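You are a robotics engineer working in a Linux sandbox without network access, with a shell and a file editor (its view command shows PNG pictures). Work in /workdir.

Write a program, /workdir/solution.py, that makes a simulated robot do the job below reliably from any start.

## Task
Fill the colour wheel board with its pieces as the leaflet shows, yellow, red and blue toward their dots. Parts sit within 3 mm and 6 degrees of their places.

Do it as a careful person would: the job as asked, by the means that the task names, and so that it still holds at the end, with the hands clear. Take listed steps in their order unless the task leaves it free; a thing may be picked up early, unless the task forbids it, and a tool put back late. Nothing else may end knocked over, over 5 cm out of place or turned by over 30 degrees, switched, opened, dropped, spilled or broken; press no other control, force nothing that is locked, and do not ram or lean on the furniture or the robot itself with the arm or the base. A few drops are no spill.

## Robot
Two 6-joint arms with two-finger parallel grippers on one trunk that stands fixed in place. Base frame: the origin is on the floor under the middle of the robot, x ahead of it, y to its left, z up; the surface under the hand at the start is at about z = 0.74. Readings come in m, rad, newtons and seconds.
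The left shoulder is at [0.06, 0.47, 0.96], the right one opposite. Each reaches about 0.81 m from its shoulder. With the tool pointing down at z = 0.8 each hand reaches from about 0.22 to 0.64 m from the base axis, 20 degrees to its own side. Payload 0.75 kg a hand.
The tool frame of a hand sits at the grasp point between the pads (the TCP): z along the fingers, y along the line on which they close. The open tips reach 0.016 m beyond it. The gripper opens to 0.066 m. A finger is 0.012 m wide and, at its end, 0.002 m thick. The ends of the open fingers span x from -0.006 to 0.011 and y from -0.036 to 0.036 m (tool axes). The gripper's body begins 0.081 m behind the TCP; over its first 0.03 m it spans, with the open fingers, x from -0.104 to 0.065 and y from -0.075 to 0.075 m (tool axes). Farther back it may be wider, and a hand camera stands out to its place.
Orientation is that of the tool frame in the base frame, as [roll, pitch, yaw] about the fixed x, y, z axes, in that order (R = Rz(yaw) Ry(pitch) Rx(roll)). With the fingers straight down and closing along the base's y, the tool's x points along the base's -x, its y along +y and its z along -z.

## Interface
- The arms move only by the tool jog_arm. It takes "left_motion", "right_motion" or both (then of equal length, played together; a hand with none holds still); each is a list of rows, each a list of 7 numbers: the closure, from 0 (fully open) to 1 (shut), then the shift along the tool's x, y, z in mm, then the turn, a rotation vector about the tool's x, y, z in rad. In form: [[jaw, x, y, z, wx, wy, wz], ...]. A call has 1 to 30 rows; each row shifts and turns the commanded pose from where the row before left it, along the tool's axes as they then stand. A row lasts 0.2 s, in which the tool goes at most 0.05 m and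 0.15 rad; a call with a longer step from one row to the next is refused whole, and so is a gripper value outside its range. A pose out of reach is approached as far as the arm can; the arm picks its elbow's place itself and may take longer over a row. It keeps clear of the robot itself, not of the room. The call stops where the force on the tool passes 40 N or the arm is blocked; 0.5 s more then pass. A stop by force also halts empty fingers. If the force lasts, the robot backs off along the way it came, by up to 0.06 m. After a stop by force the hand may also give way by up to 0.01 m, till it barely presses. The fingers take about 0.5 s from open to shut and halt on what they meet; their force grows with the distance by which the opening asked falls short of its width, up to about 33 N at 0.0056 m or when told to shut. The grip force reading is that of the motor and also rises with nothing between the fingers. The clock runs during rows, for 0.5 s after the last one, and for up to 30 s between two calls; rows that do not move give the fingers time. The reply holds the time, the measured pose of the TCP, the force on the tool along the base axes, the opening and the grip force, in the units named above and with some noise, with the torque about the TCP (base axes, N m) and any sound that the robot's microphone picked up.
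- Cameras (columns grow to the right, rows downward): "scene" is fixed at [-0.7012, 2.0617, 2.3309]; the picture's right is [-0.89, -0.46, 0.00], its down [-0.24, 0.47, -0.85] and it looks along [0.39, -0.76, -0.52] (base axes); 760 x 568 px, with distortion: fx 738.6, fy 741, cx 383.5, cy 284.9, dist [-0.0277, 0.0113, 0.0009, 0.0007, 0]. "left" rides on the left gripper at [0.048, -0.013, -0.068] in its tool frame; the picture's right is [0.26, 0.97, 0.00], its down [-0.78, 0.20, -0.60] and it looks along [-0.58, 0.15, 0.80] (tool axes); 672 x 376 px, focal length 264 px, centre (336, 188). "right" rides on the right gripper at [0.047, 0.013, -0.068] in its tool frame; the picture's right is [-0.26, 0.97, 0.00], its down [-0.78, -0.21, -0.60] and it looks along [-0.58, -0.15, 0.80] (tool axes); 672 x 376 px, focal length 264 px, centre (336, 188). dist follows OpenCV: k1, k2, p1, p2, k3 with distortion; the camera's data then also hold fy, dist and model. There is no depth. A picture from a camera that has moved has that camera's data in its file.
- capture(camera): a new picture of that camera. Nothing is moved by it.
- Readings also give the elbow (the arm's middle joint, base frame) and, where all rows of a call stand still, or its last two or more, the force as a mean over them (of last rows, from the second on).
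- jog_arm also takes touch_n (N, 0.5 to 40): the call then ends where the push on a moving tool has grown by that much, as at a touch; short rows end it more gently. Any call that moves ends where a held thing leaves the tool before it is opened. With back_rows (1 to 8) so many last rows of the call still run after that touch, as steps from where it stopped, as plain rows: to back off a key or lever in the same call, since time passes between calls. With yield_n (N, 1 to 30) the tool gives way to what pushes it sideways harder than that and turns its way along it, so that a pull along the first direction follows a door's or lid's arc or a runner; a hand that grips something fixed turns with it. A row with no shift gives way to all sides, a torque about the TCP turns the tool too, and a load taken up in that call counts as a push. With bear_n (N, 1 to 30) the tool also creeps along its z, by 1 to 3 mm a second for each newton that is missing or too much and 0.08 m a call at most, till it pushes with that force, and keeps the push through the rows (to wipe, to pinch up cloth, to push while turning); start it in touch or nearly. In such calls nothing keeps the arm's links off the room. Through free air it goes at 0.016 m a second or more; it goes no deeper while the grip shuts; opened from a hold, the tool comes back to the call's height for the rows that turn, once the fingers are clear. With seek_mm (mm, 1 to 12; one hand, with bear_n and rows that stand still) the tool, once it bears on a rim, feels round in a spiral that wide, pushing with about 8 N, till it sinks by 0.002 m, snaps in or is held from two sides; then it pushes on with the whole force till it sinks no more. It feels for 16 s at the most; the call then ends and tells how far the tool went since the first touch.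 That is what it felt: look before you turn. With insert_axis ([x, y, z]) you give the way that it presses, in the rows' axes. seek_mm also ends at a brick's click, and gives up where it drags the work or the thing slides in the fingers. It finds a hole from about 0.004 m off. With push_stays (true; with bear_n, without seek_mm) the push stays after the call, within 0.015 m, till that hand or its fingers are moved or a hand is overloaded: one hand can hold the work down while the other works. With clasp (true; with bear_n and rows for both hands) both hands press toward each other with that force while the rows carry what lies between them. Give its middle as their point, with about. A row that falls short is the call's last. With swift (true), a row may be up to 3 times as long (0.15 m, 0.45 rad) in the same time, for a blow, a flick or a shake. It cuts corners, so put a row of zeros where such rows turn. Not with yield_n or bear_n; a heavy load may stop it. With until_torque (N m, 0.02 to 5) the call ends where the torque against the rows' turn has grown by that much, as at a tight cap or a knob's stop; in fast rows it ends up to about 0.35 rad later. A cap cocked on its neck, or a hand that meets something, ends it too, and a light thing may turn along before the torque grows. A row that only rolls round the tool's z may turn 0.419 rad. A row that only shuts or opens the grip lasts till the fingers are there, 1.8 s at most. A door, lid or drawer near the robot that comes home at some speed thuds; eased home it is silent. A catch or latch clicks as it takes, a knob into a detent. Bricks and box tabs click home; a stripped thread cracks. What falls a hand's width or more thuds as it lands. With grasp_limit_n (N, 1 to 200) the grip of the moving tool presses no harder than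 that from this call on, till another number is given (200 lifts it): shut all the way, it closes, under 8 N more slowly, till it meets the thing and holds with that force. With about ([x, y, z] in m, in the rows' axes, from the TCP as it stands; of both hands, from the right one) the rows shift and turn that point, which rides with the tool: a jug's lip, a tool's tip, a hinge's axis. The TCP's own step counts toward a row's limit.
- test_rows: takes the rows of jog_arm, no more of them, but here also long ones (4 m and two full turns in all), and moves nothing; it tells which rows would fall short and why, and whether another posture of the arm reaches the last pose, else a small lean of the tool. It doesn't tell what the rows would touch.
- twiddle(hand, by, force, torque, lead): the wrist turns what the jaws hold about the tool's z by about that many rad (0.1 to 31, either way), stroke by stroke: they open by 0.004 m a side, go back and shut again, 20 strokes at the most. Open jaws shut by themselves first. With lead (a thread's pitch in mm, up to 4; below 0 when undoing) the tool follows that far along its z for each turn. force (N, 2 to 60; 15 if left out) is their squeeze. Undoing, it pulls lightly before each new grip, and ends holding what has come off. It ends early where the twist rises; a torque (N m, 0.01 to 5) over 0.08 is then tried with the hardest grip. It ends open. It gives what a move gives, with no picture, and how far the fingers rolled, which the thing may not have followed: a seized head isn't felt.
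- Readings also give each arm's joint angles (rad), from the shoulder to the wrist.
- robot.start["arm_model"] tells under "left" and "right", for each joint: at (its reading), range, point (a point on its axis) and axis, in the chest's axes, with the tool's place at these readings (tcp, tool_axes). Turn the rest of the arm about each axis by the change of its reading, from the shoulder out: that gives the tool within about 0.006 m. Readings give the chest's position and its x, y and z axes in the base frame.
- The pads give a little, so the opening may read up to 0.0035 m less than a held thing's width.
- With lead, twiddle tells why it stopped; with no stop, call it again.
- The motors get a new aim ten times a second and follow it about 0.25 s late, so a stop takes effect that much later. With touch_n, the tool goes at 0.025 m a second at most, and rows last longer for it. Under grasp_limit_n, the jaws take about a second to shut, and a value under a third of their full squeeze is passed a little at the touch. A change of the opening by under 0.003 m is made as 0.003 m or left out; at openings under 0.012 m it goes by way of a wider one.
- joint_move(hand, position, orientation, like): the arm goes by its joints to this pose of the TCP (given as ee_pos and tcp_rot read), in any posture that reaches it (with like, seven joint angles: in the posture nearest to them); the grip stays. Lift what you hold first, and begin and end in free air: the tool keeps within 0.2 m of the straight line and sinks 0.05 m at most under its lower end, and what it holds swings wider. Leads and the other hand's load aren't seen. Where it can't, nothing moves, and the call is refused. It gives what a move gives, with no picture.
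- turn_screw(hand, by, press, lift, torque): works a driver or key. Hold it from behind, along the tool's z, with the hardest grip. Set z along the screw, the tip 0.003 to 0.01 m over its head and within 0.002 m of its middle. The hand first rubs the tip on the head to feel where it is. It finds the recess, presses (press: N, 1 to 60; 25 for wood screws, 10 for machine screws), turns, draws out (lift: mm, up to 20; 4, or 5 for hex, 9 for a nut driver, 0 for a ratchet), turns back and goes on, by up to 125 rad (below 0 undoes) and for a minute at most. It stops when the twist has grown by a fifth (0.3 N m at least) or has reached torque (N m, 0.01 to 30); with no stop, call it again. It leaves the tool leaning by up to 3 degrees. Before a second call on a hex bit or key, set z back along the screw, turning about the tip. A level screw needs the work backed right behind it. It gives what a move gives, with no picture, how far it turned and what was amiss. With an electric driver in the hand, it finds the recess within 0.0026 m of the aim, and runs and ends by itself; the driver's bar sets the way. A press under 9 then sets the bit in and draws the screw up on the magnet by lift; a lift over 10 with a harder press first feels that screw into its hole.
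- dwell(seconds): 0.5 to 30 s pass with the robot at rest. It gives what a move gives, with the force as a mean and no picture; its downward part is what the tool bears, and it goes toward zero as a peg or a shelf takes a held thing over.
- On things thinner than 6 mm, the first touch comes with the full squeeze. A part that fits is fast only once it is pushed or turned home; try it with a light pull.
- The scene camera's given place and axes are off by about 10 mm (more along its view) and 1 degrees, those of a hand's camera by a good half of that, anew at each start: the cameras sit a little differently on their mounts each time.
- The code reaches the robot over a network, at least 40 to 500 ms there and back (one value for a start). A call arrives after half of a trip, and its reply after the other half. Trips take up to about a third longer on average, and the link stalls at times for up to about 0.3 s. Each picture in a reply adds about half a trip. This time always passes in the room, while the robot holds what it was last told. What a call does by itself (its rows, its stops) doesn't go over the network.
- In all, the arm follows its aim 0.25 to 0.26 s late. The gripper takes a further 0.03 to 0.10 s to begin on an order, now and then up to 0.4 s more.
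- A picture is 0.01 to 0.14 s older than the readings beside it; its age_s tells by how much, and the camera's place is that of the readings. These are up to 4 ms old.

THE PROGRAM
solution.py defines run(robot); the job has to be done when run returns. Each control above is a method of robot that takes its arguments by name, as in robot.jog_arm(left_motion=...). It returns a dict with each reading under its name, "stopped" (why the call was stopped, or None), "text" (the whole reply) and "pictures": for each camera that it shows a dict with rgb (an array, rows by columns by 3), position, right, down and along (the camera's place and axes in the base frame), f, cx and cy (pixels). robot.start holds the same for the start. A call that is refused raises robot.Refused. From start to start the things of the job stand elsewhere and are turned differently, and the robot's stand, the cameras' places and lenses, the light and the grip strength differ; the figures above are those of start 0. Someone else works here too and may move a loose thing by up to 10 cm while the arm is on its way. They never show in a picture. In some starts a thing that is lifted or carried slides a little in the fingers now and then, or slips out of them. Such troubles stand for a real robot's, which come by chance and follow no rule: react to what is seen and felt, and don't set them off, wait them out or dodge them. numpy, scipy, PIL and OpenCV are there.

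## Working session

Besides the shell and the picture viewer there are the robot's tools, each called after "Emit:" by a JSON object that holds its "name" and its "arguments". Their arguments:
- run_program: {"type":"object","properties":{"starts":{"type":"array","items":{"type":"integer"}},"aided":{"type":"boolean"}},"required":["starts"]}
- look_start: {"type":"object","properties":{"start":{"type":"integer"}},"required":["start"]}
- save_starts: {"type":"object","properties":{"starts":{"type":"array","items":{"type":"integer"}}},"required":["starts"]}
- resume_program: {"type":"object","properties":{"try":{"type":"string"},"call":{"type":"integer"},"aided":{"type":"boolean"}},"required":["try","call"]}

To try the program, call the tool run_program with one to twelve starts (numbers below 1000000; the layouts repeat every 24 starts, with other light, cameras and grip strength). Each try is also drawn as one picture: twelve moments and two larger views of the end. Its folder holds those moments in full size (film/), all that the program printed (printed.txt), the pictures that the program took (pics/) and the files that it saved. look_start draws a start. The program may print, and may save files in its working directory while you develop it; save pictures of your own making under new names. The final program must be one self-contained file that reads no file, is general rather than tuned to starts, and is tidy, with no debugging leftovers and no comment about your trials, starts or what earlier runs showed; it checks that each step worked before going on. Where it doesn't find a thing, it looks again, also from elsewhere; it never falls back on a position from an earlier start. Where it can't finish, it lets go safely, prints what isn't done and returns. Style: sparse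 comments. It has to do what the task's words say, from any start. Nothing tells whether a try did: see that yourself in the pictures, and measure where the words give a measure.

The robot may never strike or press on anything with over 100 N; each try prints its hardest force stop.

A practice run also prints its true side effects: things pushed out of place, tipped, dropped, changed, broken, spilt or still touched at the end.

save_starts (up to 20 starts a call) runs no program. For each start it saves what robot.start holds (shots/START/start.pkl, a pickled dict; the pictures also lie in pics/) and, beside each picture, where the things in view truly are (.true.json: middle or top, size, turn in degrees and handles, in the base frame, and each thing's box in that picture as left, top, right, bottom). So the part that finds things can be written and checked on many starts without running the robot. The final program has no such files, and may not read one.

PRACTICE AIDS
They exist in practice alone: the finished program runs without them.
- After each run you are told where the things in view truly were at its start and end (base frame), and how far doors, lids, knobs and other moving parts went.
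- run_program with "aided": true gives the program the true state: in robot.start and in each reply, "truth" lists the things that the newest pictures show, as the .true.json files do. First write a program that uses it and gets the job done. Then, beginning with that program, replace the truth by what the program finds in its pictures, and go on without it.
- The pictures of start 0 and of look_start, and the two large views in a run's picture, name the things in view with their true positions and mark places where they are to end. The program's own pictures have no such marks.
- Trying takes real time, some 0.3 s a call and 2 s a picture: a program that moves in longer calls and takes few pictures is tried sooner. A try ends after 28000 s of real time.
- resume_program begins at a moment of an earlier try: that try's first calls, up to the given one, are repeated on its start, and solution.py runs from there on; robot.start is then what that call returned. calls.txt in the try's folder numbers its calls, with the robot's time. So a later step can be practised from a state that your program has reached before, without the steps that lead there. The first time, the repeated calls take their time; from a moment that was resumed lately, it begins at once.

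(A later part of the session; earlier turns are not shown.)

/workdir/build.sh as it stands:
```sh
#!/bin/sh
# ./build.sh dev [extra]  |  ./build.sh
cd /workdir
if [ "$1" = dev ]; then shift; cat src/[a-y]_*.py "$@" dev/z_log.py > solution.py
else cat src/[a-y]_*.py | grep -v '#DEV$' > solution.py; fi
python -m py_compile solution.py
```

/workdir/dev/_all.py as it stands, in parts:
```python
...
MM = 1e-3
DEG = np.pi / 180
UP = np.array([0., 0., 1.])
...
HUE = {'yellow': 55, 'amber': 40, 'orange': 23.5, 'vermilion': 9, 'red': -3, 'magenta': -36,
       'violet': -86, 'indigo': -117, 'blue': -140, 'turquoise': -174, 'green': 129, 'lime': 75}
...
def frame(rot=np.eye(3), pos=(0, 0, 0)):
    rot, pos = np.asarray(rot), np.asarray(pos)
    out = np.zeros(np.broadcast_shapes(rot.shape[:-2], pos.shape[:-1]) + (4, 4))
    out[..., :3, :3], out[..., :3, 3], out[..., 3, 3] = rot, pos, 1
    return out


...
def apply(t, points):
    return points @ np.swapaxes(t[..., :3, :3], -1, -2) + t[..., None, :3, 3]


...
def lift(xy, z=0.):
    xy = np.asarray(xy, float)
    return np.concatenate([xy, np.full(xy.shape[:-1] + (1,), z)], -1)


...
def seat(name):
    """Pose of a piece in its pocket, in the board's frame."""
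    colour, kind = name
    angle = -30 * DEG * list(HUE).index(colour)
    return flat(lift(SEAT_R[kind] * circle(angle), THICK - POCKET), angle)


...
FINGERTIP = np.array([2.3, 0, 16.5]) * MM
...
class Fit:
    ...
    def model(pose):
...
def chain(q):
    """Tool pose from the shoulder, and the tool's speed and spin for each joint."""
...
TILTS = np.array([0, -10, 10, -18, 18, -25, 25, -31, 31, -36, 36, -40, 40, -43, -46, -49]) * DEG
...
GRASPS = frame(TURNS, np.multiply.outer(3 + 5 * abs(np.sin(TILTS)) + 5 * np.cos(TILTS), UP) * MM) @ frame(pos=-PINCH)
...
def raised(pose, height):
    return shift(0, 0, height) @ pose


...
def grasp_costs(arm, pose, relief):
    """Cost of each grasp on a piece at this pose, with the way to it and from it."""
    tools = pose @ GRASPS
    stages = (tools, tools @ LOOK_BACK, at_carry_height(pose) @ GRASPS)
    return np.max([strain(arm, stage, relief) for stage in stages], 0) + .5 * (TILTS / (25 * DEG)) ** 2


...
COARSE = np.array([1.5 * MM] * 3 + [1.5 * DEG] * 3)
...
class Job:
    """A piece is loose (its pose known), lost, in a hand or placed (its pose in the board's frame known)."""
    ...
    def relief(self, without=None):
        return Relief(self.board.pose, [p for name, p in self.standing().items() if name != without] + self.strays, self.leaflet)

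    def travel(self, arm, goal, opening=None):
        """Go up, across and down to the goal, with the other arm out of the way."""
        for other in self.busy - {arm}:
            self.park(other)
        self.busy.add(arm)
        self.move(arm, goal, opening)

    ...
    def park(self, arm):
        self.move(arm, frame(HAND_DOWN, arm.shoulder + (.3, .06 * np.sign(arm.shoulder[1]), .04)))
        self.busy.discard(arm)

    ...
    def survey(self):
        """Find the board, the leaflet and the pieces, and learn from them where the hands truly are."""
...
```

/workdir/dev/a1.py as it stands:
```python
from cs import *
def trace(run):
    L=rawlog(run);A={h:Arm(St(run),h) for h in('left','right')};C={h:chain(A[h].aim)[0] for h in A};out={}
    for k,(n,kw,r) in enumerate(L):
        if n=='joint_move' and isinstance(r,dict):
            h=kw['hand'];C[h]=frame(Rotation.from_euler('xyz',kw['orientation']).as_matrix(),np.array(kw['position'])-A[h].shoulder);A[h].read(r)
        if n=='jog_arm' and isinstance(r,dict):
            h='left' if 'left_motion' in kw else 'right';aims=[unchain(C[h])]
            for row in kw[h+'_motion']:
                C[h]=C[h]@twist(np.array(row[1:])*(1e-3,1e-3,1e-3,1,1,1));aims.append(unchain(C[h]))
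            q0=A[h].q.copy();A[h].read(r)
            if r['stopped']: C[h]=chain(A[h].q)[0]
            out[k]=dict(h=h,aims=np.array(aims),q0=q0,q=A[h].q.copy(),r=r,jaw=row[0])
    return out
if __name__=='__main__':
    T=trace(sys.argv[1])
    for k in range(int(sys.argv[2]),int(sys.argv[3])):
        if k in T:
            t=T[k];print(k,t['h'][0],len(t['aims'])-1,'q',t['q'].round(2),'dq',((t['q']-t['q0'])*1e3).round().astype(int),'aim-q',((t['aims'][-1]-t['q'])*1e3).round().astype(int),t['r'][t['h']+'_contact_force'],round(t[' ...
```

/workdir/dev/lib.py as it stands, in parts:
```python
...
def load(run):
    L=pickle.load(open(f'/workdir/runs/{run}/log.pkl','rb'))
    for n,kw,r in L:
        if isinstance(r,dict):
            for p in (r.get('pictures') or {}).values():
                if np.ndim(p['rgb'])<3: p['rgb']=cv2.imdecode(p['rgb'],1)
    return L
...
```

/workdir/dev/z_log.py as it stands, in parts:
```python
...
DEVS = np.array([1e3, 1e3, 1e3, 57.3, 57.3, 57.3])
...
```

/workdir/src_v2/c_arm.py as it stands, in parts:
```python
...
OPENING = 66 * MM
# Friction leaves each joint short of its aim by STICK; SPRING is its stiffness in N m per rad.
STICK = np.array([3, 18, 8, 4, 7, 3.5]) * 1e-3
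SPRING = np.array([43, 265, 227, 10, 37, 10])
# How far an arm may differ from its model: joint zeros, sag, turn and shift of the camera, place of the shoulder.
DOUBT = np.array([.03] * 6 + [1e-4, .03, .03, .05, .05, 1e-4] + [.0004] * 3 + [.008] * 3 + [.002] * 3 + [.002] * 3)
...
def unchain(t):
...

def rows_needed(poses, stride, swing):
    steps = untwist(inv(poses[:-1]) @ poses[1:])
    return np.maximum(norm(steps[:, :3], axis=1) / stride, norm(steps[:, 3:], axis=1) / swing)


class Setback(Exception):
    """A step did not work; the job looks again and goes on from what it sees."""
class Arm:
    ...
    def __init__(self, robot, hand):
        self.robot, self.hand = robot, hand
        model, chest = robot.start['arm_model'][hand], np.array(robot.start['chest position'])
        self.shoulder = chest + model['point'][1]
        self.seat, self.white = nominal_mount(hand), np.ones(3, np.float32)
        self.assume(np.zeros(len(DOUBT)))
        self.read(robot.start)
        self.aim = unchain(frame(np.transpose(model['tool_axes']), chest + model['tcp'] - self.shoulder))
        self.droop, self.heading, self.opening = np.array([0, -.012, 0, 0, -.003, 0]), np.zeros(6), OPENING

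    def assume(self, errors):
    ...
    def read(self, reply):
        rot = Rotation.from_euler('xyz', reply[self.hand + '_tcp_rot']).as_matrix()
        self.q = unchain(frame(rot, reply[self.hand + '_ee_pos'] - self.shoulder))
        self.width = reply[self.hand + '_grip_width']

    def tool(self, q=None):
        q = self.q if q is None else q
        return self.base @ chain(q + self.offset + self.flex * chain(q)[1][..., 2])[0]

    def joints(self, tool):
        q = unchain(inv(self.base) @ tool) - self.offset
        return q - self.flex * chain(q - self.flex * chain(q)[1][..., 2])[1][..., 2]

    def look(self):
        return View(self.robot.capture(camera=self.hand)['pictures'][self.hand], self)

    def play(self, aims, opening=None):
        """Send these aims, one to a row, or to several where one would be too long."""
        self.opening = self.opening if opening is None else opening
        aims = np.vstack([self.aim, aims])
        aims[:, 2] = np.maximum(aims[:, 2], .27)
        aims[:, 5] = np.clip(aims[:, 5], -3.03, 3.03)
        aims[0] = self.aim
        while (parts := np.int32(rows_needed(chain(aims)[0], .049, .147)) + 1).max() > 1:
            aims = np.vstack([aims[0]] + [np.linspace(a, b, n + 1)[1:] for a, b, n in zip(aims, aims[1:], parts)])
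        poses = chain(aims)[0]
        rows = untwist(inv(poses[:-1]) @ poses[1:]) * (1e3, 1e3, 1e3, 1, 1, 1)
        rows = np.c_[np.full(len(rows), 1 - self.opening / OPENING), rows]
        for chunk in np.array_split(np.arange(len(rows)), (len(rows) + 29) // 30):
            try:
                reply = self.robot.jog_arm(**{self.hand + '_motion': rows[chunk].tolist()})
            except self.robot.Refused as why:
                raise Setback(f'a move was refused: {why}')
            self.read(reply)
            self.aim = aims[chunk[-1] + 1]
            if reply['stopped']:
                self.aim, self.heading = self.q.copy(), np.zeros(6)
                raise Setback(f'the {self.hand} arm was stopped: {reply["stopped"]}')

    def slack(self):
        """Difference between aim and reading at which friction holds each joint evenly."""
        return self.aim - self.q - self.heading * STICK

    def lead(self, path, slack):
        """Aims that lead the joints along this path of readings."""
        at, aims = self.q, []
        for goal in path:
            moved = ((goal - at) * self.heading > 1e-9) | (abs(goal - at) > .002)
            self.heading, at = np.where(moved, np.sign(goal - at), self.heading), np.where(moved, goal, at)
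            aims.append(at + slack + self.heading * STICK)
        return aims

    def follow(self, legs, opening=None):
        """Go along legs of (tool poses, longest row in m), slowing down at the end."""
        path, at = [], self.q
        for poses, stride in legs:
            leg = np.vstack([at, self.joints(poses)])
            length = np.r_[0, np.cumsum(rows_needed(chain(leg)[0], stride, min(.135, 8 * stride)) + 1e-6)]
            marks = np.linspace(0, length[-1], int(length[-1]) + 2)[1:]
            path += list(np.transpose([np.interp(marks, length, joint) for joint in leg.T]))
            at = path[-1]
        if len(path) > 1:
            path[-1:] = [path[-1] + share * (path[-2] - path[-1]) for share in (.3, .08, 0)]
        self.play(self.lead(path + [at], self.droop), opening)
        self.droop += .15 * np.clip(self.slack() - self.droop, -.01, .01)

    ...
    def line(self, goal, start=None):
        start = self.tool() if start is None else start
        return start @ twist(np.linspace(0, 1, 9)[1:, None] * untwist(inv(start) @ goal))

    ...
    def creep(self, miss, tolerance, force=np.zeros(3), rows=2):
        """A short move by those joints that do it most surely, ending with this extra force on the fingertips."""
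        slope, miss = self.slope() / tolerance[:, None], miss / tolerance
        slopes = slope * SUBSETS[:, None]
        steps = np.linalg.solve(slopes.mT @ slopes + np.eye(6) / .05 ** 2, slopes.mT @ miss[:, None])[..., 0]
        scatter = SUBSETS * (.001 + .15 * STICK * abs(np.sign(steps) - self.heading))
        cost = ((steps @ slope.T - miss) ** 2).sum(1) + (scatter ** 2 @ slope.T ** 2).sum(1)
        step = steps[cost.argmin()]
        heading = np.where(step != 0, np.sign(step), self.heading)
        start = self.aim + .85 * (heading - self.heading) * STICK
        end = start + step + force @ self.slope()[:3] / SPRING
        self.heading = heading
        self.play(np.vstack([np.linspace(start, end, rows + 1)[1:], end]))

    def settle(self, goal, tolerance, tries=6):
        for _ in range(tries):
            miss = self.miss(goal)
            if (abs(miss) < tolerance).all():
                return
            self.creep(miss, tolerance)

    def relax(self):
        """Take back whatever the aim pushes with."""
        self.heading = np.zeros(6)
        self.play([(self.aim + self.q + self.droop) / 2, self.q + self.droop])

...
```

View /workdir/v/s.png

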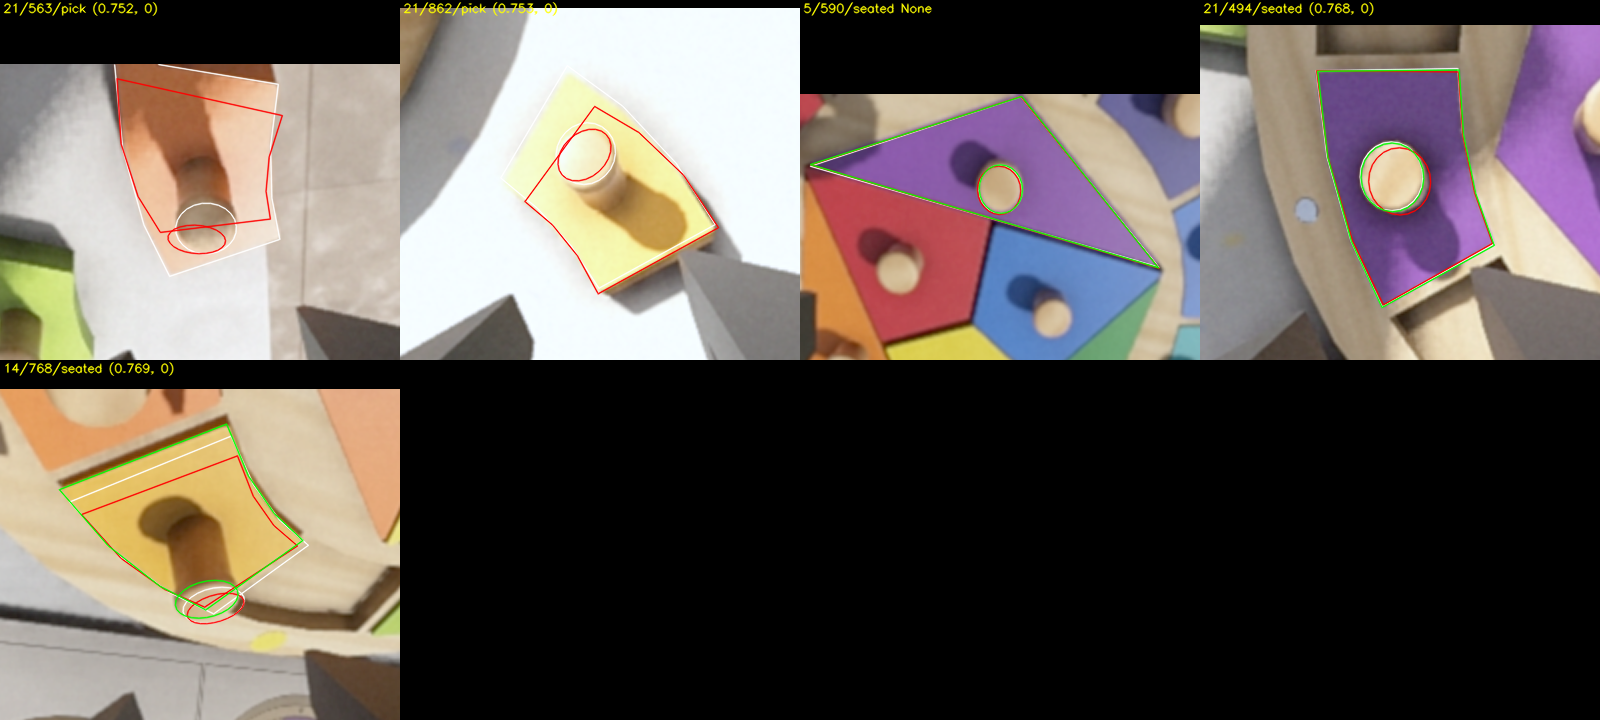

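```bash
cd /workdir && grep -h STOP runs/01[34]_*/printed.txt | cut -c1-150 | sort | uniq -c | sort -rn | head -20; grep -c . runs/013*/printed.txt; cat dev/a4.py; python - <<'E'
import pickle
L=pickle.load(open('runs/014_start6/log.pkl','rb'))
print(L[1][0],L[1][1],{k:v for k,v in L[1][2].items() if k not in('pictures','truth')})
print(L[0][2]['arm_model'])
E
```

```text
      1 STOP 583 stopped in row 2 (left hand): the force on the tool passed its limit at 49 N (the readings are from after the stop); the commanded pose is no
      1 STOP 577 stopped in row 3 (left hand): the force on the tool passed its limit at 54 N (the readings are from after the stop); the commanded pose is no
      1 STOP 308 stopped in row 4 (left hand): the force on the tool passed its limit at 40 N (the readings are from after the stop); the commanded pose is no
      1 STOP 286 stopped in row 2 (left hand): the force on the tool passed its limit at 42 N (the readings are from after the stop); the commanded pose is no
runs/013_start0/printed.txt:8
runs/013_start14/printed.txt:23
runs/013_start18/printed.txt:20
runs/013_start21/printed.txt:30
runs/013_start5/printed.txt:9
runs/013_start6/printed.txt:14
from a1 import *
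def last_heading(aims,q0):
    d=np.zeros(6)
    for j in range(6):
        a=aims[:,j];k=len(a)-1
        while k>0 and abs(a[-1]-a[k])<.03: k-=1
        d[j]=a[-1]-a[k]
    return d
def design(q,d):
    T,sp,ax=chain(q);J=np.c_[sp,ax].T
    p=T[:3,3]-(.3,0,0);X=np.eye(6);X[:3,3:]=np.array([[0,p[2],-p[1]],[-p[2],0,p[0]],[p[1],-p[0],0]])
    g=sp[:,2]
    return np.c_[np.linalg.solve(J,X),np.diag(np.sign(d)),np.diag(g)[:,1:5],np.diag(np.sign(d)*abs(g))[:,[1,2]]]
for run in sys.argv[1:]:
  T=trace(run)
  for h in('left','right'):
    R=[(k,t['q'],t['aims'][-1]-t['q'],last_heading(t['aims'],t['q0'])) for k,t in T.items() if t['h']==h and len(t['aims'])>3]
    A=np.array([design(q,d) for k,q,s,d in R]);b=np.array([s for k,q,s,d in R]);w=np.array([abs(d)>=.03 for k,q,s,d in R])
    for lam in(.02,1e3):
        x=np.linalg.lstsq(np.vstack([A[w],np.diag([lam]*6+[.02]*12)]),np.r_[b[w],np.zeros(18)],rcond=None)[0];r=(A@x-b)
        print(run,h[0],len(R),'e',(x[:6]*1e3).round(1),'stick',(x[6:12]*1e3).round(),'g',(x[12:16]*1e3).round(),(x[16:]*1e3).round(),'rms',np.sqrt((r**2*w).sum(0)/w.sum(0)*1e6).round(1))
joint_move {'hand': 'left', 'position': [0.3628, 0.209, 1.0522], 'orientation': [3.141592653589793, 0, 3.141592653589793], 'like': [0.712, 0.143, 0.0, 1.45, 0.0, 1.559, 0.71]} {'stopped': None, 'text': 'time: 0.9\nleft_ee_pos: [0.3617, 0.21, 1.0453]\nleft_tcp_rot: [3.13, -0.012, 3.14]\nleft_contact_force: [-7.7, 7.4, -6.8]\nleft_wrist_torque: [-0.24, -0.29, 0.02]\nleft_grip_width: 0.0659\nleft_grasp_force: 0.1\nleft_joint angles: [0.712, 0.143, 0.0, 1.44, 0.0, 1.576, 0.71]\nleft_elbow: [0.137, 0.4039, 1.2481]\nright_ee_pos: [0.3371, -0.1085, 0.9763]\nright_tcp_rot: [-3.133, -0.005, 3.141]\nright_contact_force: [3.1, 1.2, 1.9]\nright_wrist_torque: [-0.04, 0.07, 0.0]\nright_grip_width: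 0.0659\nright_grasp_force: 0.1\nright_joint angles: [0.916, 0.358, 0.0, 1.361, 0.0, 1.433, 0.916]\nright_elbow: [0.158, -0.3421, 1.22]\nchest position: [0.0001, -0.0001, 0.9601]\nchest axes: [[1.0, 0.0, 0.0], [0.0, 1.0, 0.0], [0.0, 0.0, 1.0]]', 'time': 0.9, 'left_ee_pos': [0.3617, 0.21, 1.0453], 'left_tcp_rot': [3.13, -0.012, 3.14], 'left_contact_force': [-7.7, 7.4, -6.8], 'left_wrist_torque': [-0.24, -0.29, 0.02], 'left_grip_width': 0.0659, 'left_grasp_force': 0.1, 'left_joint angles': [0.712, 0.143, 0.0, 1.44, 0.0, 1.576, 0.71], 'left_elbow': [0.137, 0.4039, 1.2481], 'right_ee_pos': [0.3371, -0.1085, 0.9763], 'right_tcp_rot': [-3.133, -0.005, 3.141], 'right_contact_force': [3.1, 1.2, 1.9], 'right_wrist_torque': [-0.04, 0.07, 0.0], 'right_grip_width': 0.0659, 'right_grasp_force': 0.1, 'right_joint angles': [0.916, 0.358, 0.0, 1.361, 0.0, 1.433, 0.916], 'right_elbow': [0.158, -0.3421, 1.22], 'chest position': [0.0001, -0.0001, 0.9601], 'chest axes': [[1.0, 0.0, 0.0], [0.0, 1.0, 0.0], [0.0, 0.0, 1.0]]}
{'left': {'at': [0.71192, 0.14259, 0.0, 1.44967, -0.00052, 1.5591, 0.71017], 'range': [[-3.05433, 3.05433], [-1.81514, 1.22173], [0.0, 0.0], [0.03491, 3.10669], [-3.05433, 3.05433], [-1.8326, 2.19911], [-3.05433, 3.05433]], 'point': [[0.06, 0.47, -0.048], [0.06, 0.47, 0.0], [0.06, 0.47, 0.0], [0.1369, 0.4036, 0.2885], [0.2883, 0.273, 0.2842], [0.364, 0.2077, 0.282], [0.3633, 0.2084, 0.1773]], 'axis': [[0.0, 0.0, -1.0], [0.6533, 0.7571, 0.0], [0.0, 0.0, 0.0], [0.6533, 0.7571, 0.0], [-0.7569, 0.6532, 0.0215], [0.6533, 0.7571, 0.0006], [0.007, -0.0068, 1.0]], 'slides': [False, False, False, False, False, False, False], 'tcp': [0.3627, 0.209, 0.0823], 'tool_axes': [[-1.0, 0.001, 0.0062], [0.001, 1.0, 0.0068], [-0.0062, 0.0068, -1.0]]}, 'right': {'at': [0.91682, 0.35762, 0.0, 1.35979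, 0.00017, 1.43676, 0.9156], 'range': [[-3.05433, 3.05433], [-1.81514, 1.22173], [0.0, 0.0], [0.03491, 3.10669], [-3.05433, 3.05433], [-1.8326, 2.19911], [-3.05433, 3.05433]], 'point': [[0.06, -0.47, -0.0481], [0.06, -0.47, 0.0], [0.06, -0.47, 0.0], [0.1578, -0.3424, 0.2602], [0.2782, -0.1853, 0.231], [0.3383, -0.1068, 0.2164], [0.3375, -0.1079, 0.1117]], 'axis': [[0.0, 0.0, 1.0], [-0.7937, 0.6083, 0.0], [0.0, 0.0, 0.0], [-0.7937, 0.6083, 0.0], [0.6018, 0.7852, -0.146], [-0.7937, 0.6083, 0.0002], [-0.0077, -0.0098, -0.9999]], 'slides': [False, False, False, False, False, False, False], 'tcp': [0.3369, -0.1088, 0.0167], 'tool_axes': [[-1.0, -0.0004, 0.0069], [-0.0005, 1.0, -0.0098], [-0.0069, -0.0098, -0.9999]]}}
```

```bash
cd /workdir && grep -h STOP runs/01[34]_*/printed.txt; grep -l STOP runs/01[34]_*/printed.txt; cat runs/013_start{0,5,6,14}/printed.txt; sed -n 1,60p runs/013_start6/notes.txt
```

```text
STOP 308 stopped in row 4 (left hand): the force on the tool passed its limit at 40 N (the readings are from after the stop); the commanded pose is now the measured one
STOP 286 stopped in row 2 (left hand): the force on the tool passed its limit at 42 N (the readings are from after the stop); the commanded pose is now the measured one
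STOP 577 stopped in row 3 (left hand): the force on the tool passed its limit at 54 N (the readings are from after the stop); the commanded pose is now the measured one
STOP 583 stopped in row 2 (left hand): the force on the tool passed its limit at 49 N (the readings are from after the stop); the commanded pose is now the measured one
runs/013_start14/printed.txt
runs/013_start18/printed.txt
Violet triangle: it does not lie flat in its pocket.
Orange triangle: it does not lie flat in its pocket.
Orange triangle: it does not lie flat in its pocket.
Orange segment: the board cannot be made out.
Magenta segment: it is not where it was.
Magenta segment: it does not go into its pocket.
All 18 pieces lie in their places.
calls 692 sim 1327.8 real 1508 cpu 97
Orange triangle: it is not where it was.
Blue kite: it does not lie flat in its pocket.
Yellow segment: it does not lie flat in its pocket.
The orange segment does not lie flat in its pocket.
Orange segment: it has been moved.
Orange segment: it has been moved.
Orange segment: it has been moved.
All 18 pieces lie in their places.
calls 627 sim 1158.5 real 1265 cpu 103
Violet triangle: it is not where it was.
Violet triangle: it does not lie flat in its pocket.
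Violet triangle: it has been moved.
Green segment: the board cannot be made out.
Green segment: the board cannot be made out.
Green segment: the board cannot be made out.
Green segment: the board cannot be made out.
Violet segment: the board cannot be made out.
Violet segment: the board cannot be made out.
Orange segment: the board cannot be made out.
Orange segment: the board cannot be made out.
Orange segment: the board cannot be made out.
All 18 pieces lie in their places.
calls 759 sim 1367.6 real 1626 cpu 121
Violet triangle: it does not lie flat in its pocket.
Violet triangle: it does not go into its pocket.
Violet triangle: it cannot be made out in the fingers.
Violet triangle: it does not lie flat in its pocket.
Violet triangle: it does not lie flat in its pocket.
STOP 308 stopped in row 4 (left hand): the force on the tool passed its limit at 40 N (the readings are from after the stop); the commanded pose is now the measured one
Yellow kite: the left arm was stopped: stopped in row 4 (left hand): the force on the tool passed its limit at 40 N (the readings are from after the stop); the commanded pose is now the measured one.
Yellow segment: no grasp is in reach.
Yellow segment: no grasp is in reach.
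Yellow segment: no grasp is in reach.
Yellow segment: no grasp is in reach.
Yellow segment: no grasp is in reach.
Yellow segment: no grasp is in reach.
Yellow segment: no grasp is in reach.
Yellow segment: no grasp is in reach.
Green segment: the board cannot be made out.
Violet segment: the board cannot be made out.
Violet segment: it cannot be made out in the fingers.
Amber segment: the board cannot be made out.
Amber segment: it does not lie flat in its pocket.
Amber segment: the board cannot be made out.
Not in their places: yellow segment
calls 838 sim 1434.7 real 1719 cpu 136
38 survey 18 0 11 [545.5  51.4] -0.1334
38 plan ('green', 'triangle') right [  3.2  10.  330. ] True
41 pick 0.90/127 0 0.9004 -1.312 [ 1.3 -0.6 -0.   0.   0.  -0.1]
47 held 0.87/74 0.8677 [ 0.5 -0.1  0.5  0.2  0.2 -0.3] 11.7
49 held 0.80/75 0.7963 [ 0.1  0.2 -0.6  0.2  0.  -0. ] 11.7
50 down [-1.2 -0.1 -0.6 -0.5  0.   0.3]
52 plan ('green', 'triangle') left [  1. -18. 270.] False
55 pick 0.85/129 1 0.8481 -0.09735 [ 0.8 -1.1  0.   0.   0.  -0.4]
59 held 0.67/90 0.6169 [ 0.2 -0.5 -0.4 -0.  -0.1 -0.5] 11.3
61 held 0.54/91 0.5359 [ 0.  -0.2 -0.3 -0.1  0.  -0.1] 11.3
61 board 0.88/336 [ 0.6 -0.4  1.1 -0.  -0.  -0. ]
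63 held 0.54/89 0.5399 [ 0.2  0.3  0.2  0.3 -0.1  0.3] 11.3
63 board 0.84/316 [-0.4  0.   0.1 -0.   0.1 -0.1]
67 above [-3.5 -1.5 13.5] [17.3  0.1  9.7  0.3]
68 entry [-3.9  1.8 -0.9] [2.8 1.1 9.7 0.1]
69 slid [-0.1  1.  -0.4] [ 2.9  1.3  8.3 -0. ]
70 level [ 1.6 -0.2  0.4] [ 0.4 -0.5  0.1  0. ]
74 board 0.74/451 [ 0.3  0.2 -0.2  0.   0.   0.1]
74 seated 0.7718 [-0.2  1.6 -0.1] 0.8304 [ 0.5  0.5 -0.6  1.9  1.8  0.1]
74 truth None
74 plan ('violet', 'triangle') right [  2.8 -31.  230. ] False
77 pick 0.00/156 0 0 182.9 [-14.2 -17.4  15.5   9.6 -22.4  -3.2]
77 SETBACK ('violet', 'triangle') it is not where it was
79 recount ('violet', 'triangle') [ 560.6 -166.1] 0.3256
79 plan ('violet', 'triangle') right [  3.3 -31.  250. ] False
81 pick 0.86/112 1 0.7868 -3.377 [-0.1 -0.8  0.   0.   0.  -0.1]
88 held 0.62/115 0.623 [ 0.1 -0.4  0.2  0.  -0.1  0.4] 11.7
90 held 0.61/113 0.6143 [ 0.  -0.3  0.2 -0.7  0.2  0.3] 11.7
90 board 0.74/302 [-0.1  0.4  1.4 -0.2 -0.2 -0.1]
92 held 0.58/113 0.5828 [-0.  -0.4 -0.3 -0.9  0.4  0.6] 11.7
92 board 0.57/370 [-0.  -0.   0.3  0.   0.  -0. ]
94 above [-3.5 -0.   7.4] [11.4 -0.6 10.4 -0. ]
95 entry [-3.1  0.4  2.3] [ 6.2 -0.4 10.2 -0.1]
96 slid [ 0.1 -1.1  2.2] [ 5.9 -0.5  9.4  0.2]
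97 level [-0.8 -4.4  4. ] [ 4.  -0.5  0.1 -0.2]
98 press [-0.8 -4.  -1.2] [-1.1 -0.2  0.1 -0.3]
102 board 0.52/561 [-0.2 -0.3 -0.5  0.  -0.  -0. ]
102 seated 0.6944 [-1.2 -2.7 -0.6] 0.5879 [ -5.9 -12.9  -7.5  -0.7   0.9  -0.3]
102 SETBACK ('violet', 'triangle') it does not lie flat in its pocket
102 plan ('violet', 'triangle') left [  1.9  10.  290. ] False
105 pick 0.85/122 0 0.852 -6.776 [4.1 9.8 6.9 3.2 0.5 0.7]
105 SETBACK ('violet', 'triangle') it has been moved
105 plan ('violet', 'triangle') left [  0.8  10.  280. ] False
107 pick 0.86/115 0 0.8614 -7.172 [-0.5  0.4  1.6  0.8 -0.6 -0. ]
113 held 0.47/114 0.4653 [ 0.  -0.1 -1.6 -0.4 -0.1 -1.1] 11.7
115 held 0.60/114 0.5967 [ 0.2 -0.1 -0.3 -0.1 -0.1  0. ] 11.7
115 board 0.72/402 [ 0.2  0.7  0.3 -0.1 -0.1 -0.2]
117 held 0.52/113 0.5151 [ 0.1  0.2  0.3 -0.1 -0.2  0.1] 11.7
117 board 0.68/387 [-0.1 -0.7  0.2 -0.  -0.1  0. ]
118 above [-4.5 -0.8 11. ] [14.9 -0.3 10.1 -0. ]
119 entry [-3.1 -1.5 -0.1] [ 3.6 -0.2  9.6 -0.1]
120 slid [ 0.1 -1.6 -0.8] [ 2.6 -0.2  8.7 -0.2]
121 level [0.9 0.5 1.6] [ 1.7  0.2  0.2 -0.2]
122 press [0.7 0.6 0.3] [ 0.2  0.1 -0.2 -0. ]
126 board 0.64/466 [ 0.1  0.1  0.1 -0.1 -0.   0.1]
126 seated 0.8408 [-0.1  1.4  0.2] 0.8695 [ 0.1  1.3 -0.4  0.8  1.4  0.3]
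126 truth ([0.493, 0.053, 0.768], 90.0, 0)
126 plan ('orange', 'triangle') right [  4.2  36.  270. ] False
129 pick 0.89/126 0 0.891 0.27 [-0.3  1.1  0.   0.   0.  -0.2]
136 held 0.93/68 0.9308 [ 0.1 -0.3  0.1  0.6 -0.   0.6] 11.3
```

```bash
cd /workdir && cat dev/a1.py && cat > dev/a5.py <<'E'
from a1 import *
# stick per joint from consecutive short moves in free air
rows=[]
for run in sys.argv[1:]:
    T=trace(run);notes={}
    for l in open(f'runs/{run}/notes.txt'):
        k,tag=l.split()[:2];notes.setdefault(int(k),[]).append(tag)
    for h in('left','right'):
        ks=[k for k in T if T[k]['h']==h]
        for a,b in zip(ks,ks[1:]):
            A,B=T[a],T[b]
            if len(B['aims'])!=4 or set(notes.get(b,[]))&{'entry','slid','level','press','down'} or set(notes.get(a,[]))&{'entry','slid','level','press','down'}: continue
            if len(A['aims'])<4: continue
            da=B['aims'][-1]-A['aims'][-1];dq=B['q']-A['q'];dprev=A['q']-A['q0']
            rows.append((da,dq,dprev,chain(B['q'])[1][:,2],len(A['aims'])))
da,dq,dp,lv,n=map(np.array,zip(*rows));print(len(da))
for j in range(6):
    mv=abs(da[:,j])>1e-3
    for nm,sel in(('same',np.sign(da[:,j])==np.sign(dp[:,j])),('rev',np.sign(da[:,j])!=np.sign(dp[:,j]))):
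      for nm2,sel2 in(('short',n==4),('long',n>4)):
        s=mv&sel&sel2&(abs(dp[:,j])>1.5e-3)
        loss=((da-dq)*np.sign(da))[s,j]*1e3
        if s.sum()>3: print(j,nm,nm2,s.sum(),'da',np.percentile(abs(da[s,j])*1e3,[10,50,90]),'loss',np.percentile(loss,[10,25,50,75,90]),'stuck',(abs(dq[s,j])<5e-4).mean().round(2))
E
OMP_NUM_THREADS=1 python dev/a5.py 013_start{0,5,6,14,18,21}
```

```text
from cs import *
def trace(run):
    L=rawlog(run);A={h:Arm(St(run),h) for h in('left','right')};C={h:chain(A[h].aim)[0] for h in A};out={}
    for k,(n,kw,r) in enumerate(L):
        if n=='joint_move' and isinstance(r,dict):
            h=kw['hand'];C[h]=frame(Rotation.from_euler('xyz',kw['orientation']).as_matrix(),np.array(kw['position'])-A[h].shoulder);A[h].read(r)
        if n=='jog_arm' and isinstance(r,dict):
            h='left' if 'left_motion' in kw else 'right';aims=[unchain(C[h])]
            for row in kw[h+'_motion']:
                C[h]=C[h]@twist(np.array(row[1:])*(1e-3,1e-3,1e-3,1,1,1));aims.append(unchain(C[h]))
            q0=A[h].q.copy();A[h].read(r)
            if r['stopped']: C[h]=chain(A[h].q)[0]
            out[k]=dict(h=h,aims=np.array(aims),q0=q0,q=A[h].q.copy(),r=r,jaw=row[0])
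    return out
if __name__=='__main__':
    T=trace(sys.argv[1])
    for k in range(int(sys.argv[2]),int(sys.argv[3])):
        if k in T:
            t=T[k];print(k,t['h'][0],len(t['aims'])-1,'q',t['q'].round(2),'dq',((t['q']-t['q0'])*1e3).round().astype(int),'aim-q',((t['aims'][-1]-t['q'])*1e3).round().astype(int),t['r'][t['h']+'_contact_force'],round(t['jaw'],1))
630
0 same short 5 da [ 7.68 10.01 16.25] loss [-2.74 -1.9   4.9   7.61 10.35] stuck 0.0
0 same long 24 da [ 3.05  5.69 16.73] loss [-3.26 -1.31 -0.3   1.53  2.93] stuck 0.04
0 rev long 11 da [10.   12.18 22.1 ] loss [0.4  1.26 3.1  6.12 9.16] stuck 0.0
1 same short 53 da [ 1.96  3.98 12.37] loss [-3.98 -2.54  0.32  2.05  4.7 ] stuck 0.09
1 same long 255 da [ 5.43  9.41 15.37] loss [-3.96 -2.    0.09  1.96  4.43] stuck 0.01
1 rev short 10 da [ 7.23 23.27 59.44] loss [ 1.9   4.   24.61 60.76 67.29] stuck 0.1
1 rev long 4 da [20.67 60.97 80.68] loss [11.77 25.04 40.94 49.81 50.42] stuck 0.0
2 same short 66 da [ 2.69  8.44 28.37] loss [-7.4  -2.81  1.11  5.92 12.63] stuck 0.09
2 same long 80 da [ 4.64 13.56 30.9 ] loss [-8.18 -5.22 -0.58  4.01  8.23] stuck 0.02
2 rev short 26 da [ 5.6  22.83 33.61] loss [-7.   -3.29  1.7   8.92 17.61] stuck 0.0
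2 rev long 4 da [ 35.91  50.76 281.95] loss [  9.66  15.68  22.42 103.82 244.23] stuck 0.0
3 same short 80 da [ 1.9   5.64 14.61] loss [-5.95 -3.01  0.    3.23  8.56] stuck 0.08
3 same long 128 da [ 2.48  8.12 20.85] loss [-4.74 -2.67  1.71  4.17  7.95] stuck 0.09
3 rev short 119 da [ 9.24 12.76 19.76] loss [-1.67  0.73  3.63  7.02  9.32] stuck 0.03
3 rev long 106 da [ 9.45 13.53 24.49] loss [-1.69  0.53  3.94  7.11  9.41] stuck 0.02
4 same short 106 da [ 2.06  6.09 24.9 ] loss [-6.44 -3.63  0.93  5.08  8.61] stuck 0.08
4 same long 215 da [ 2.7   9.33 22.03] loss [-8.57 -5.76 -1.19  2.18  5.13] stuck 0.02
4 rev short 66 da [11.15 20.91 28.65] loss [-2.19 -0.13  4.83  8.64 12.69] stuck 0.0
4 rev long 37 da [16.62 21.49 31.24] loss [-1.52  0.8   6.26 10.57 14.25] stuck 0.0
5 same short 84 da [ 1.42  4.69 14.76] loss [-8.87 -3.07  0.42  3.5   6.87] stuck 0.08
5 same long 169 da [ 2.02  5.97 19.46] loss [-6.81 -4.29 -0.23  3.49  6.72] stuck 0.04
5 rev short 112 da [ 5.99 10.14 16.47] loss [-3.65  0.46  3.81  6.86 10.5 ] stuck 0.02
5 rev long 102 da [ 8.65 11.82 20.74] loss [-1.51  0.95  4.09  8.17 11.34] stuck 0.04
```

```bash
cd /workdir && python - <<'E'
import re
p='src/c_arm.py';s=open(p).read()
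s=s.replace('''# Friction leaves each joint short of its aim by STICK; SPRING is its stiffness in N m per rad.
STICK = np.array([3, 18, 8, 4, 7, 3.5]) * 1e-3
SPRING = np.array([43, 265, 227, 10, 37, 10])
''','''# A joint sags under the arm's weight and sticks short of its aim; SPRING is its stiffness in N m per rad.
SAG, STICK, LOAD_STICK = np.array([(0, 50, 25, 35, 35, 0), (2.5, 8, 7, 2.3, 3.5, 3), (0, 24, 0, 0, 0, 0)]) * 1e-3
SPRING = np.array([43, 265, 227, 10, 37, 10])
''')
s=s.replace('''def rows_needed(''','''def lever(q):
    return chain(q)[1][..., 2]


def stick(q):
    return STICK + LOAD_STICK * abs(lever(q))


def aim_for(q, heading):
    """The aim at which the joints come to rest at q when they get there with this heading."""
    return q + SAG * lever(q) + heading * stick(q)


def rows_needed(''')
s=s.replace('''        self.aim = unchain(frame(np.transpose(model['tool_axes']), chest + model['tcp'] - self.shoulder))
        self.droop, self.heading, self.opening = np.array([0, -.012, 0, 0, -.003, 0]), np.zeros(6), OPENING
''','''        self.bias, self.opening = np.zeros(6), OPENING
        self.aim = self.heading = None
''')
s=s.replace('''        self.width = reply[self.hand + '_grip_width']
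''','''        self.width, self.angles = reply[self.hand + '_grip_width'], reply[self.hand + '_joint angles']
''')
s=s.replace("self.flex * chain(q)[1][..., 2])[0]","self.flex * lever(q))[0]")
s=s.replace("return q - self.flex * chain(q - self.flex * chain(q)[1][..., 2])[1][..., 2]","return q - self.flex * lever(q - self.flex * lever(q))")
s=s.replace('''    def play(self, aims, opening=None):''','''    def rest(self):
        """Aim the motors afresh at where the arm is, as rows only shift the aim."""
        self.aim, self.heading = aim_for(self.q, 0), np.zeros(6)
        pose = chain(self.aim)[0]
        try:
            self.read(self.robot.joint_move(hand=self.hand, position=(self.shoulder + pose[:3, 3]).tolist(), like=self.angles,
                                            orientation=Rotation.from_matrix(pose[:3, :3]).as_euler('xyz').tolist()))
        except self.robot.Refused:
            self.aim = self.q.copy()

    def play(self, aims, opening=None):''')
s=s.replace('''        self.aim = self.heading = None
''','''        self.rest()
''')
s=s.replace('''                self.aim, self.heading = self.q.copy(), np.zeros(6)
                raise Setback(f'the {self.hand} arm was stopped: {reply["stopped"]}')''','''                self.rest()
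                raise Setback(f'the {self.hand} arm was {reply["stopped"]}')''')
s=s.replace('''        """Difference between aim and reading at which friction holds each joint evenly."""
        return self.aim - self.q - self.heading * STICK''','''        """What the aim has beyond sag and friction."""
        return self.aim - aim_for(self.q, self.heading)''')
s=s.replace("aims.append(at + slack + self.heading * STICK)","aims.append(aim_for(at, self.heading) + slack)")
s=s.replace('''        self.play(self.lead(path + [at], self.droop), opening)
        self.droop += .15 * np.clip(self.slack() - self.droop, -.01, .01)''','''        self.play(self.lead(path + [at], self.bias), opening)
        self.bias += .1 * np.clip(self.slack() - self.bias, -.01, .01)''')
s=s.replace('''        slope, miss = self.slope() / tolerance[:, None], miss / tolerance
''','''        if norm(miss[:3]) > 35 * MM or norm(miss[3:]) > 20 * DEG:
            raise Setback('the hand is not where it should be')
        slope, miss = self.slope() / tolerance[:, None], miss / tolerance
''')
s=s.replace(".15 * STICK * abs",".15 * stick(self.q) * abs")
s=s.replace('''        step = steps[cost.argmin()]
''','''        step = steps[cost.argmin()] / max(1, abs(steps[cost.argmin()]).max() / .25)
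''')
s=s.replace(".85 * (heading - self.heading) * STICK",".85 * (heading - self.heading) * stick(self.q)")
s=s.replace('''        self.heading = np.zeros(6)
        self.play([(self.aim + self.q + self.droop) / 2, self.q + self.droop])''','''        self.heading = np.zeros(6)
        self.play(np.linspace(self.aim, aim_for(self.q, 0) + self.bias, 3)[1:])''')
open(p,'w').write(s)
E
grep -n "droop\|STICK" src/*.py
cat > dev/x_pull.py <<'E'
def run(robot):
    job = Job(robot)
    job.survey()
    print('truth', REC.truth.keys())
    def tb():
        t = [t for n, t in REC.truth.items() if 'board' in n]
        print(t)
    tb()
    arm = job.arms[0]
    way = lift((arm.shoulder - (job.board.pose @ seat(('yellow', 'segment')))[:3, 3])[:2]); way /= norm(way)
    print('way', way)
    # fingertips in the hexagon, against its wall on the way's side
    c = job.board.pose[:3, 3]
    for name in [(c_, 'segment') for c_ in HUE]:
        p = (job.board.pose @ seat(name))[:3, 3] - c
        if p @ way > .9 * .094: break
    print(name)
    pocket = job.board.pose @ seat(name)
    cost = grasp_costs(arm, pocket, job.relief())
    g = GRASPS[np.unravel_index((cost + 3 * abs(TILTS)).argmin(), cost.shape)]
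    tool = pocket @ g
    tool[:3, 3] += pocket[:3, 3] - UP * 7 * MM - apply(tool, FINGERTIP[None])[0]
    job.travel(arm, raised(tool, .02), 0)
    arm.look()
    arm.follow([(arm.line(raised(tool, .002)), .008)])
    arm.settle(tool, COARSE, 3)
    print('in', arm.miss(tool) * DEVS)
    arm.look()
    for k in range(1, 5):
        goal = frame(pos=way * k * .012) @ tool
        arm.follow([(arm.line(goal), .006)])
        print(k, arm.miss(goal) * DEVS, REC.log[-1][2]['left_contact_force'])
        arm.look(); tb()
    arm.follow([(arm.line(raised(arm.tool(), .08)), .015)], OPENING)
    arm.look(); tb()
    job.park(arm)
E
./build.sh dev dev/x_pull.py
```

```text
src/c_arm.py:11:SAG, STICK, LOAD_STICK = np.array([(0, 50, 25, 35, 35, 0), (2.5, 8, 7, 2.3, 3.5, 3), (0, 24, 0, 0, 0, 0)]) * 1e-3
src/c_arm.py:45:    return STICK + LOAD_STICK * abs(lever(q))
```

Emit:
{"name": "run_program", "arguments": {"starts": [14], "aided": true}}

```text
start 14: the program crashed; ended at 119 s after 50 calls; force stops 1, the hardest at 40 N; side effects: none; picture: runs/015_start14/film.png
truly, at the start (base frame, m): yellow segment middle [0.387, 0.449, 0.752], turned -158.0 degrees; amber segment middle [0.392, 0.193, 0.753], turned 20.0 degrees; orange segment middle [0.428, 0.371, 0.752], turned -126.0 degrees; vermilion segment middle [0.45, -0.125, 0.753], turned -84.0 degrees; red segment middle [0.586, -0.491, 0.752], turned -122.0 degrees; magenta segment middle [0.555, -0.195, 0.753], turned 67.0 degrees; violet segment middle [0.454, -0.38, 0.752], turned 91.0 degrees; indigo segment middle [0.401, 0.271, 0.753], turned 175.0 degrees; blue segment middle [0.448, -0.228, 0.752], turned -40.0 degrees; green segment middle [0.39, -0.383, 0.752], turned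 45.0 degrees; lime segment middle [0.422, 0.128, 0.753], turned 162.0 degrees; yellow kite middle [0.665, 0.273, 0.752], turned -108.0 degrees; red kite middle [0.608, 0.433, 0.752], turned 84.0 degrees; blue kite middle [0.483, 0.211, 0.752], turned 84.0 degrees; orange triangle middle [0.698, -0.416, 0.752], turned 161.0 degrees; violet triangle middle [0.665, -0.293, 0.752], turned -18.0 degrees
truly, at the end (base frame, m): yellow segment middle [0.387, 0.449, 0.752], turned -158.0 degrees; amber segment middle [0.392, 0.193, 0.753], turned 20.0 degrees; orange segment middle [0.428, 0.371, 0.752], turned -126.0 degrees; vermilion segment middle [0.45, -0.125, 0.753], turned -84.0 degrees; red segment middle [0.586, -0.491, 0.752], turned -122.0 degrees; magenta segment middle [0.555, -0.195, 0.753], turned 67.0 degrees; violet segment middle [0.454, -0.38, 0.752], turned 91.0 degrees; indigo segment middle [0.401, 0.271, 0.753], turned 175.0 degrees; blue segment middle [0.448, -0.228, 0.752], turned -40.0 degrees; turquoise segment middle [0.502, 0.409, 0.753], turned 178.0 degrees; green segment middle [0.39, -0.383, 0.752], turned 45.0 degrees; lime segment middle [0.422, 0.128, 0.753], turned 162.0 degrees; yellow kite middle [0.665, 0.273, 0.752], turned -108.0 degrees; red kite middle [0.608, 0.433, 0.752], turned 84.0 degrees; blue kite middle [0.483, 0.211, 0.752], turned 84.0 degrees; orange triangle middle [0.698, -0.416, 0.752], turned 161.0 degrees
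truth dict_keys(['yellow segment', 'amber segment', 'orange segment', 'vermilion segment', 'red segment', 'magenta segment', 'violet segment', 'indigo segment', 'blue segment', 'green segment', 'lime segment', 'yellow kite', 'red kite', 'blue kite', 'orange triangle', 'violet triangle', 'turquoise segment'])
[]
way [-0.78  0.63  0.  ]
('indigo', 'segment')
in [ 1.47 -0.04  0.84 -0.24 -0.55 -0.06]
1 [-1.03  0.31  1.61 -0.13 -0.18 -0.09] [17.0, -18.1, -6.0]
[]
STOP 49 stopped in row 6 (left hand): the force on the tool passed its limit at 40 N (the readings are from after the stop); the commanded pose is now the measured one
calls 51 sim 118.6 real 168 cpu 42
Traceback (most recent call last):
  File "solution.py", line 1710, in run
    try: _run(REC)
         ~~~~^^^^^
  File "solution.py", line 1673, in run
    arm.follow([(arm.line(goal), .006)])
    ~~~~~~~~~~^^^^^^^^^^^^^^^^^^^^^^^^^^
  File "solution.py", line 752, in follow
    self.play(self.lead(path + [at], self.bias), opening)
    ~~~~~~~~~^^^^^^^^^^^^^^^^^^^^^^^^^^^^^^^^^^^^^^^^^^^^
  File "solution.py", line 726, in play
    raise Setback(f'the {self.hand} arm was {reply["stopped"]}')
<run_path>.Setback: the left arm was stopped in row 6 (left hand): the force on the tool passed its limit at 40 N (the readings are from after the stop); the commanded pose is now the measured one
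```

```bash
cd /workdir && export OMP_NUM_THREADS=1 && python dev/a1.py 015_start14 40 51; python - <<'E'
import pickle,json,glob
L=pickle.load(open('runs/015_start14/log.pkl','rb'))
for k in range(40,len(L)):
    n,kw,r=L[k]; print(k,n,r.get('left_ee_pos'),r.get('left_contact_force'))
t=json.load(open(sorted(glob.glob('shots/14/pics/*scene*true.json'))[0]))
print(str(t)[-1500:])
E
```

```text
40 capture None None
41 jog_arm [0.3582, 0.5303, 1.0041] [0.7, 0.7, -0.9]
42 jog_arm [0.4609, 0.0399, 0.7953] [-2.9, 4.2, 4.4]
43 capture None None
44 jog_arm [0.4629, 0.0356, 0.7789] [-4.3, 5.6, 3.2]
45 jog_arm [0.4591, 0.0379, 0.7744] [2.2, -2.3, 3.1]
46 capture None None
47 jog_arm [0.4523, 0.0451, 0.7737] [17.0, -18.1, -6.0]
48 capture None None
49 jog_arm [0.4517, 0.0487, 0.7786] [-4.2, 6.8, 0.9]
50 joint_move [0.4519, 0.0487, 0.7788] [4.7, -4.9, -1.1]
, {'name': 'indigo segment', 'centre': [0.401, 0.271, 0.753], 'size': [0.053, 0.033, 0.026], 'yaw': 175.0, 'tilt': 0, 'foot_top_z': [0.74, 0.766]}, {'name': 'blue segment', 'centre': [0.448, -0.228, 0.752], 'size': [0.053, 0.033, 0.025], 'yaw': -40.0, 'tilt': 0, 'foot_top_z': [0.74, 0.765], 'box': [410, 336, 427, 349]}, {'name': 'green segment', 'centre': [0.39, -0.383, 0.752], 'size': [0.053, 0.033, 0.025], 'yaw': 45.0, 'tilt': 0, 'foot_top_z': [0.74, 0.765], 'box': [425, 375, 438, 390]}, {'name': 'lime segment', 'centre': [0.422, 0.128, 0.753], 'size': [0.053, 0.033, 0.026], 'yaw': 162.0, 'tilt': 0, 'foot_top_z': [0.74, 0.766]}, {'name': 'yellow kite', 'centre': [0.665, 0.273, 0.752], 'size': [0.061, 0.07, 0.025], 'yaw': -108.0, 'tilt': 0, 'foot_top_z': [0.74, 0.765], 'box': [379, 232, 399, 243]}, {'name': 'red kite', 'centre': [0.608, 0.433, 0.752], 'size': [0.061, 0.07, 0.025], 'yaw': 84.0, 'tilt': 0, 'foot_top_z': [0.74,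 0.765], 'box': [356, 216, 361, 224]}, {'name': 'blue kite', 'centre': [0.483, 0.211, 0.752], 'size': [0.061, 0.07, 0.025], 'yaw': 84.0, 'tilt': 0, 'foot_top_z': [0.74, 0.765], 'box': [355, 256, 364, 268]}, {'name': 'orange triangle', 'centre': [0.698, -0.416, 0.752], 'size': [0.118, 0.035, 0.025], 'yaw': 161.0, 'tilt': 0, 'foot_top_z': [0.74, 0.765], 'box': [502, 341, 538, 354]}, {'name': 'violet triangle', 'centre': [0.665, -0.293, 0.752], 'size': [0.118, 0.035, 0.025], 'yaw': -18.0, 'tilt': 0, 'foot_top_z': [0.74, 0.765], 'box': [472, 324, 508, 337]}]}Traceback (most recent call last):
  File "/workdir/dev/_all.py", line 700, in rest
    self.read(self.robot.joint_move(hand=self.hand, position=(self.shoulder + pose[:3, 3]).tolist(), like=self.angles,
              ^^^^^^^^^^^^^^^^^^^^^
AttributeError: 'St' object has no attribute 'joint_move'

During handling of the above exception, another exception occurred:

Traceback (most recent call last):
  File "/workdir/dev/a1.py", line 16, in <module>
    T=trace(sys.argv[1])
  File "/workdir/dev/a1.py", line 3, in trace
    L=rawlog(run);A={h:Arm(St(run),h) for h in('left','right')};C={h:chain(A[h].aim)[0] for h in A};out={}
                       ~~~^^^^^^^^^^^
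  File "/workdir/dev/_all.py", line 672, in __init__
    self.rest()
    ~~~~~~~~~^^
  File "/workdir/dev/_all.py", line 702, in rest
    except self.robot.Refused:
           ^^^^^^^^^^^^^^^^^^
AttributeError: 'St' object has no attribute 'Refused'
```

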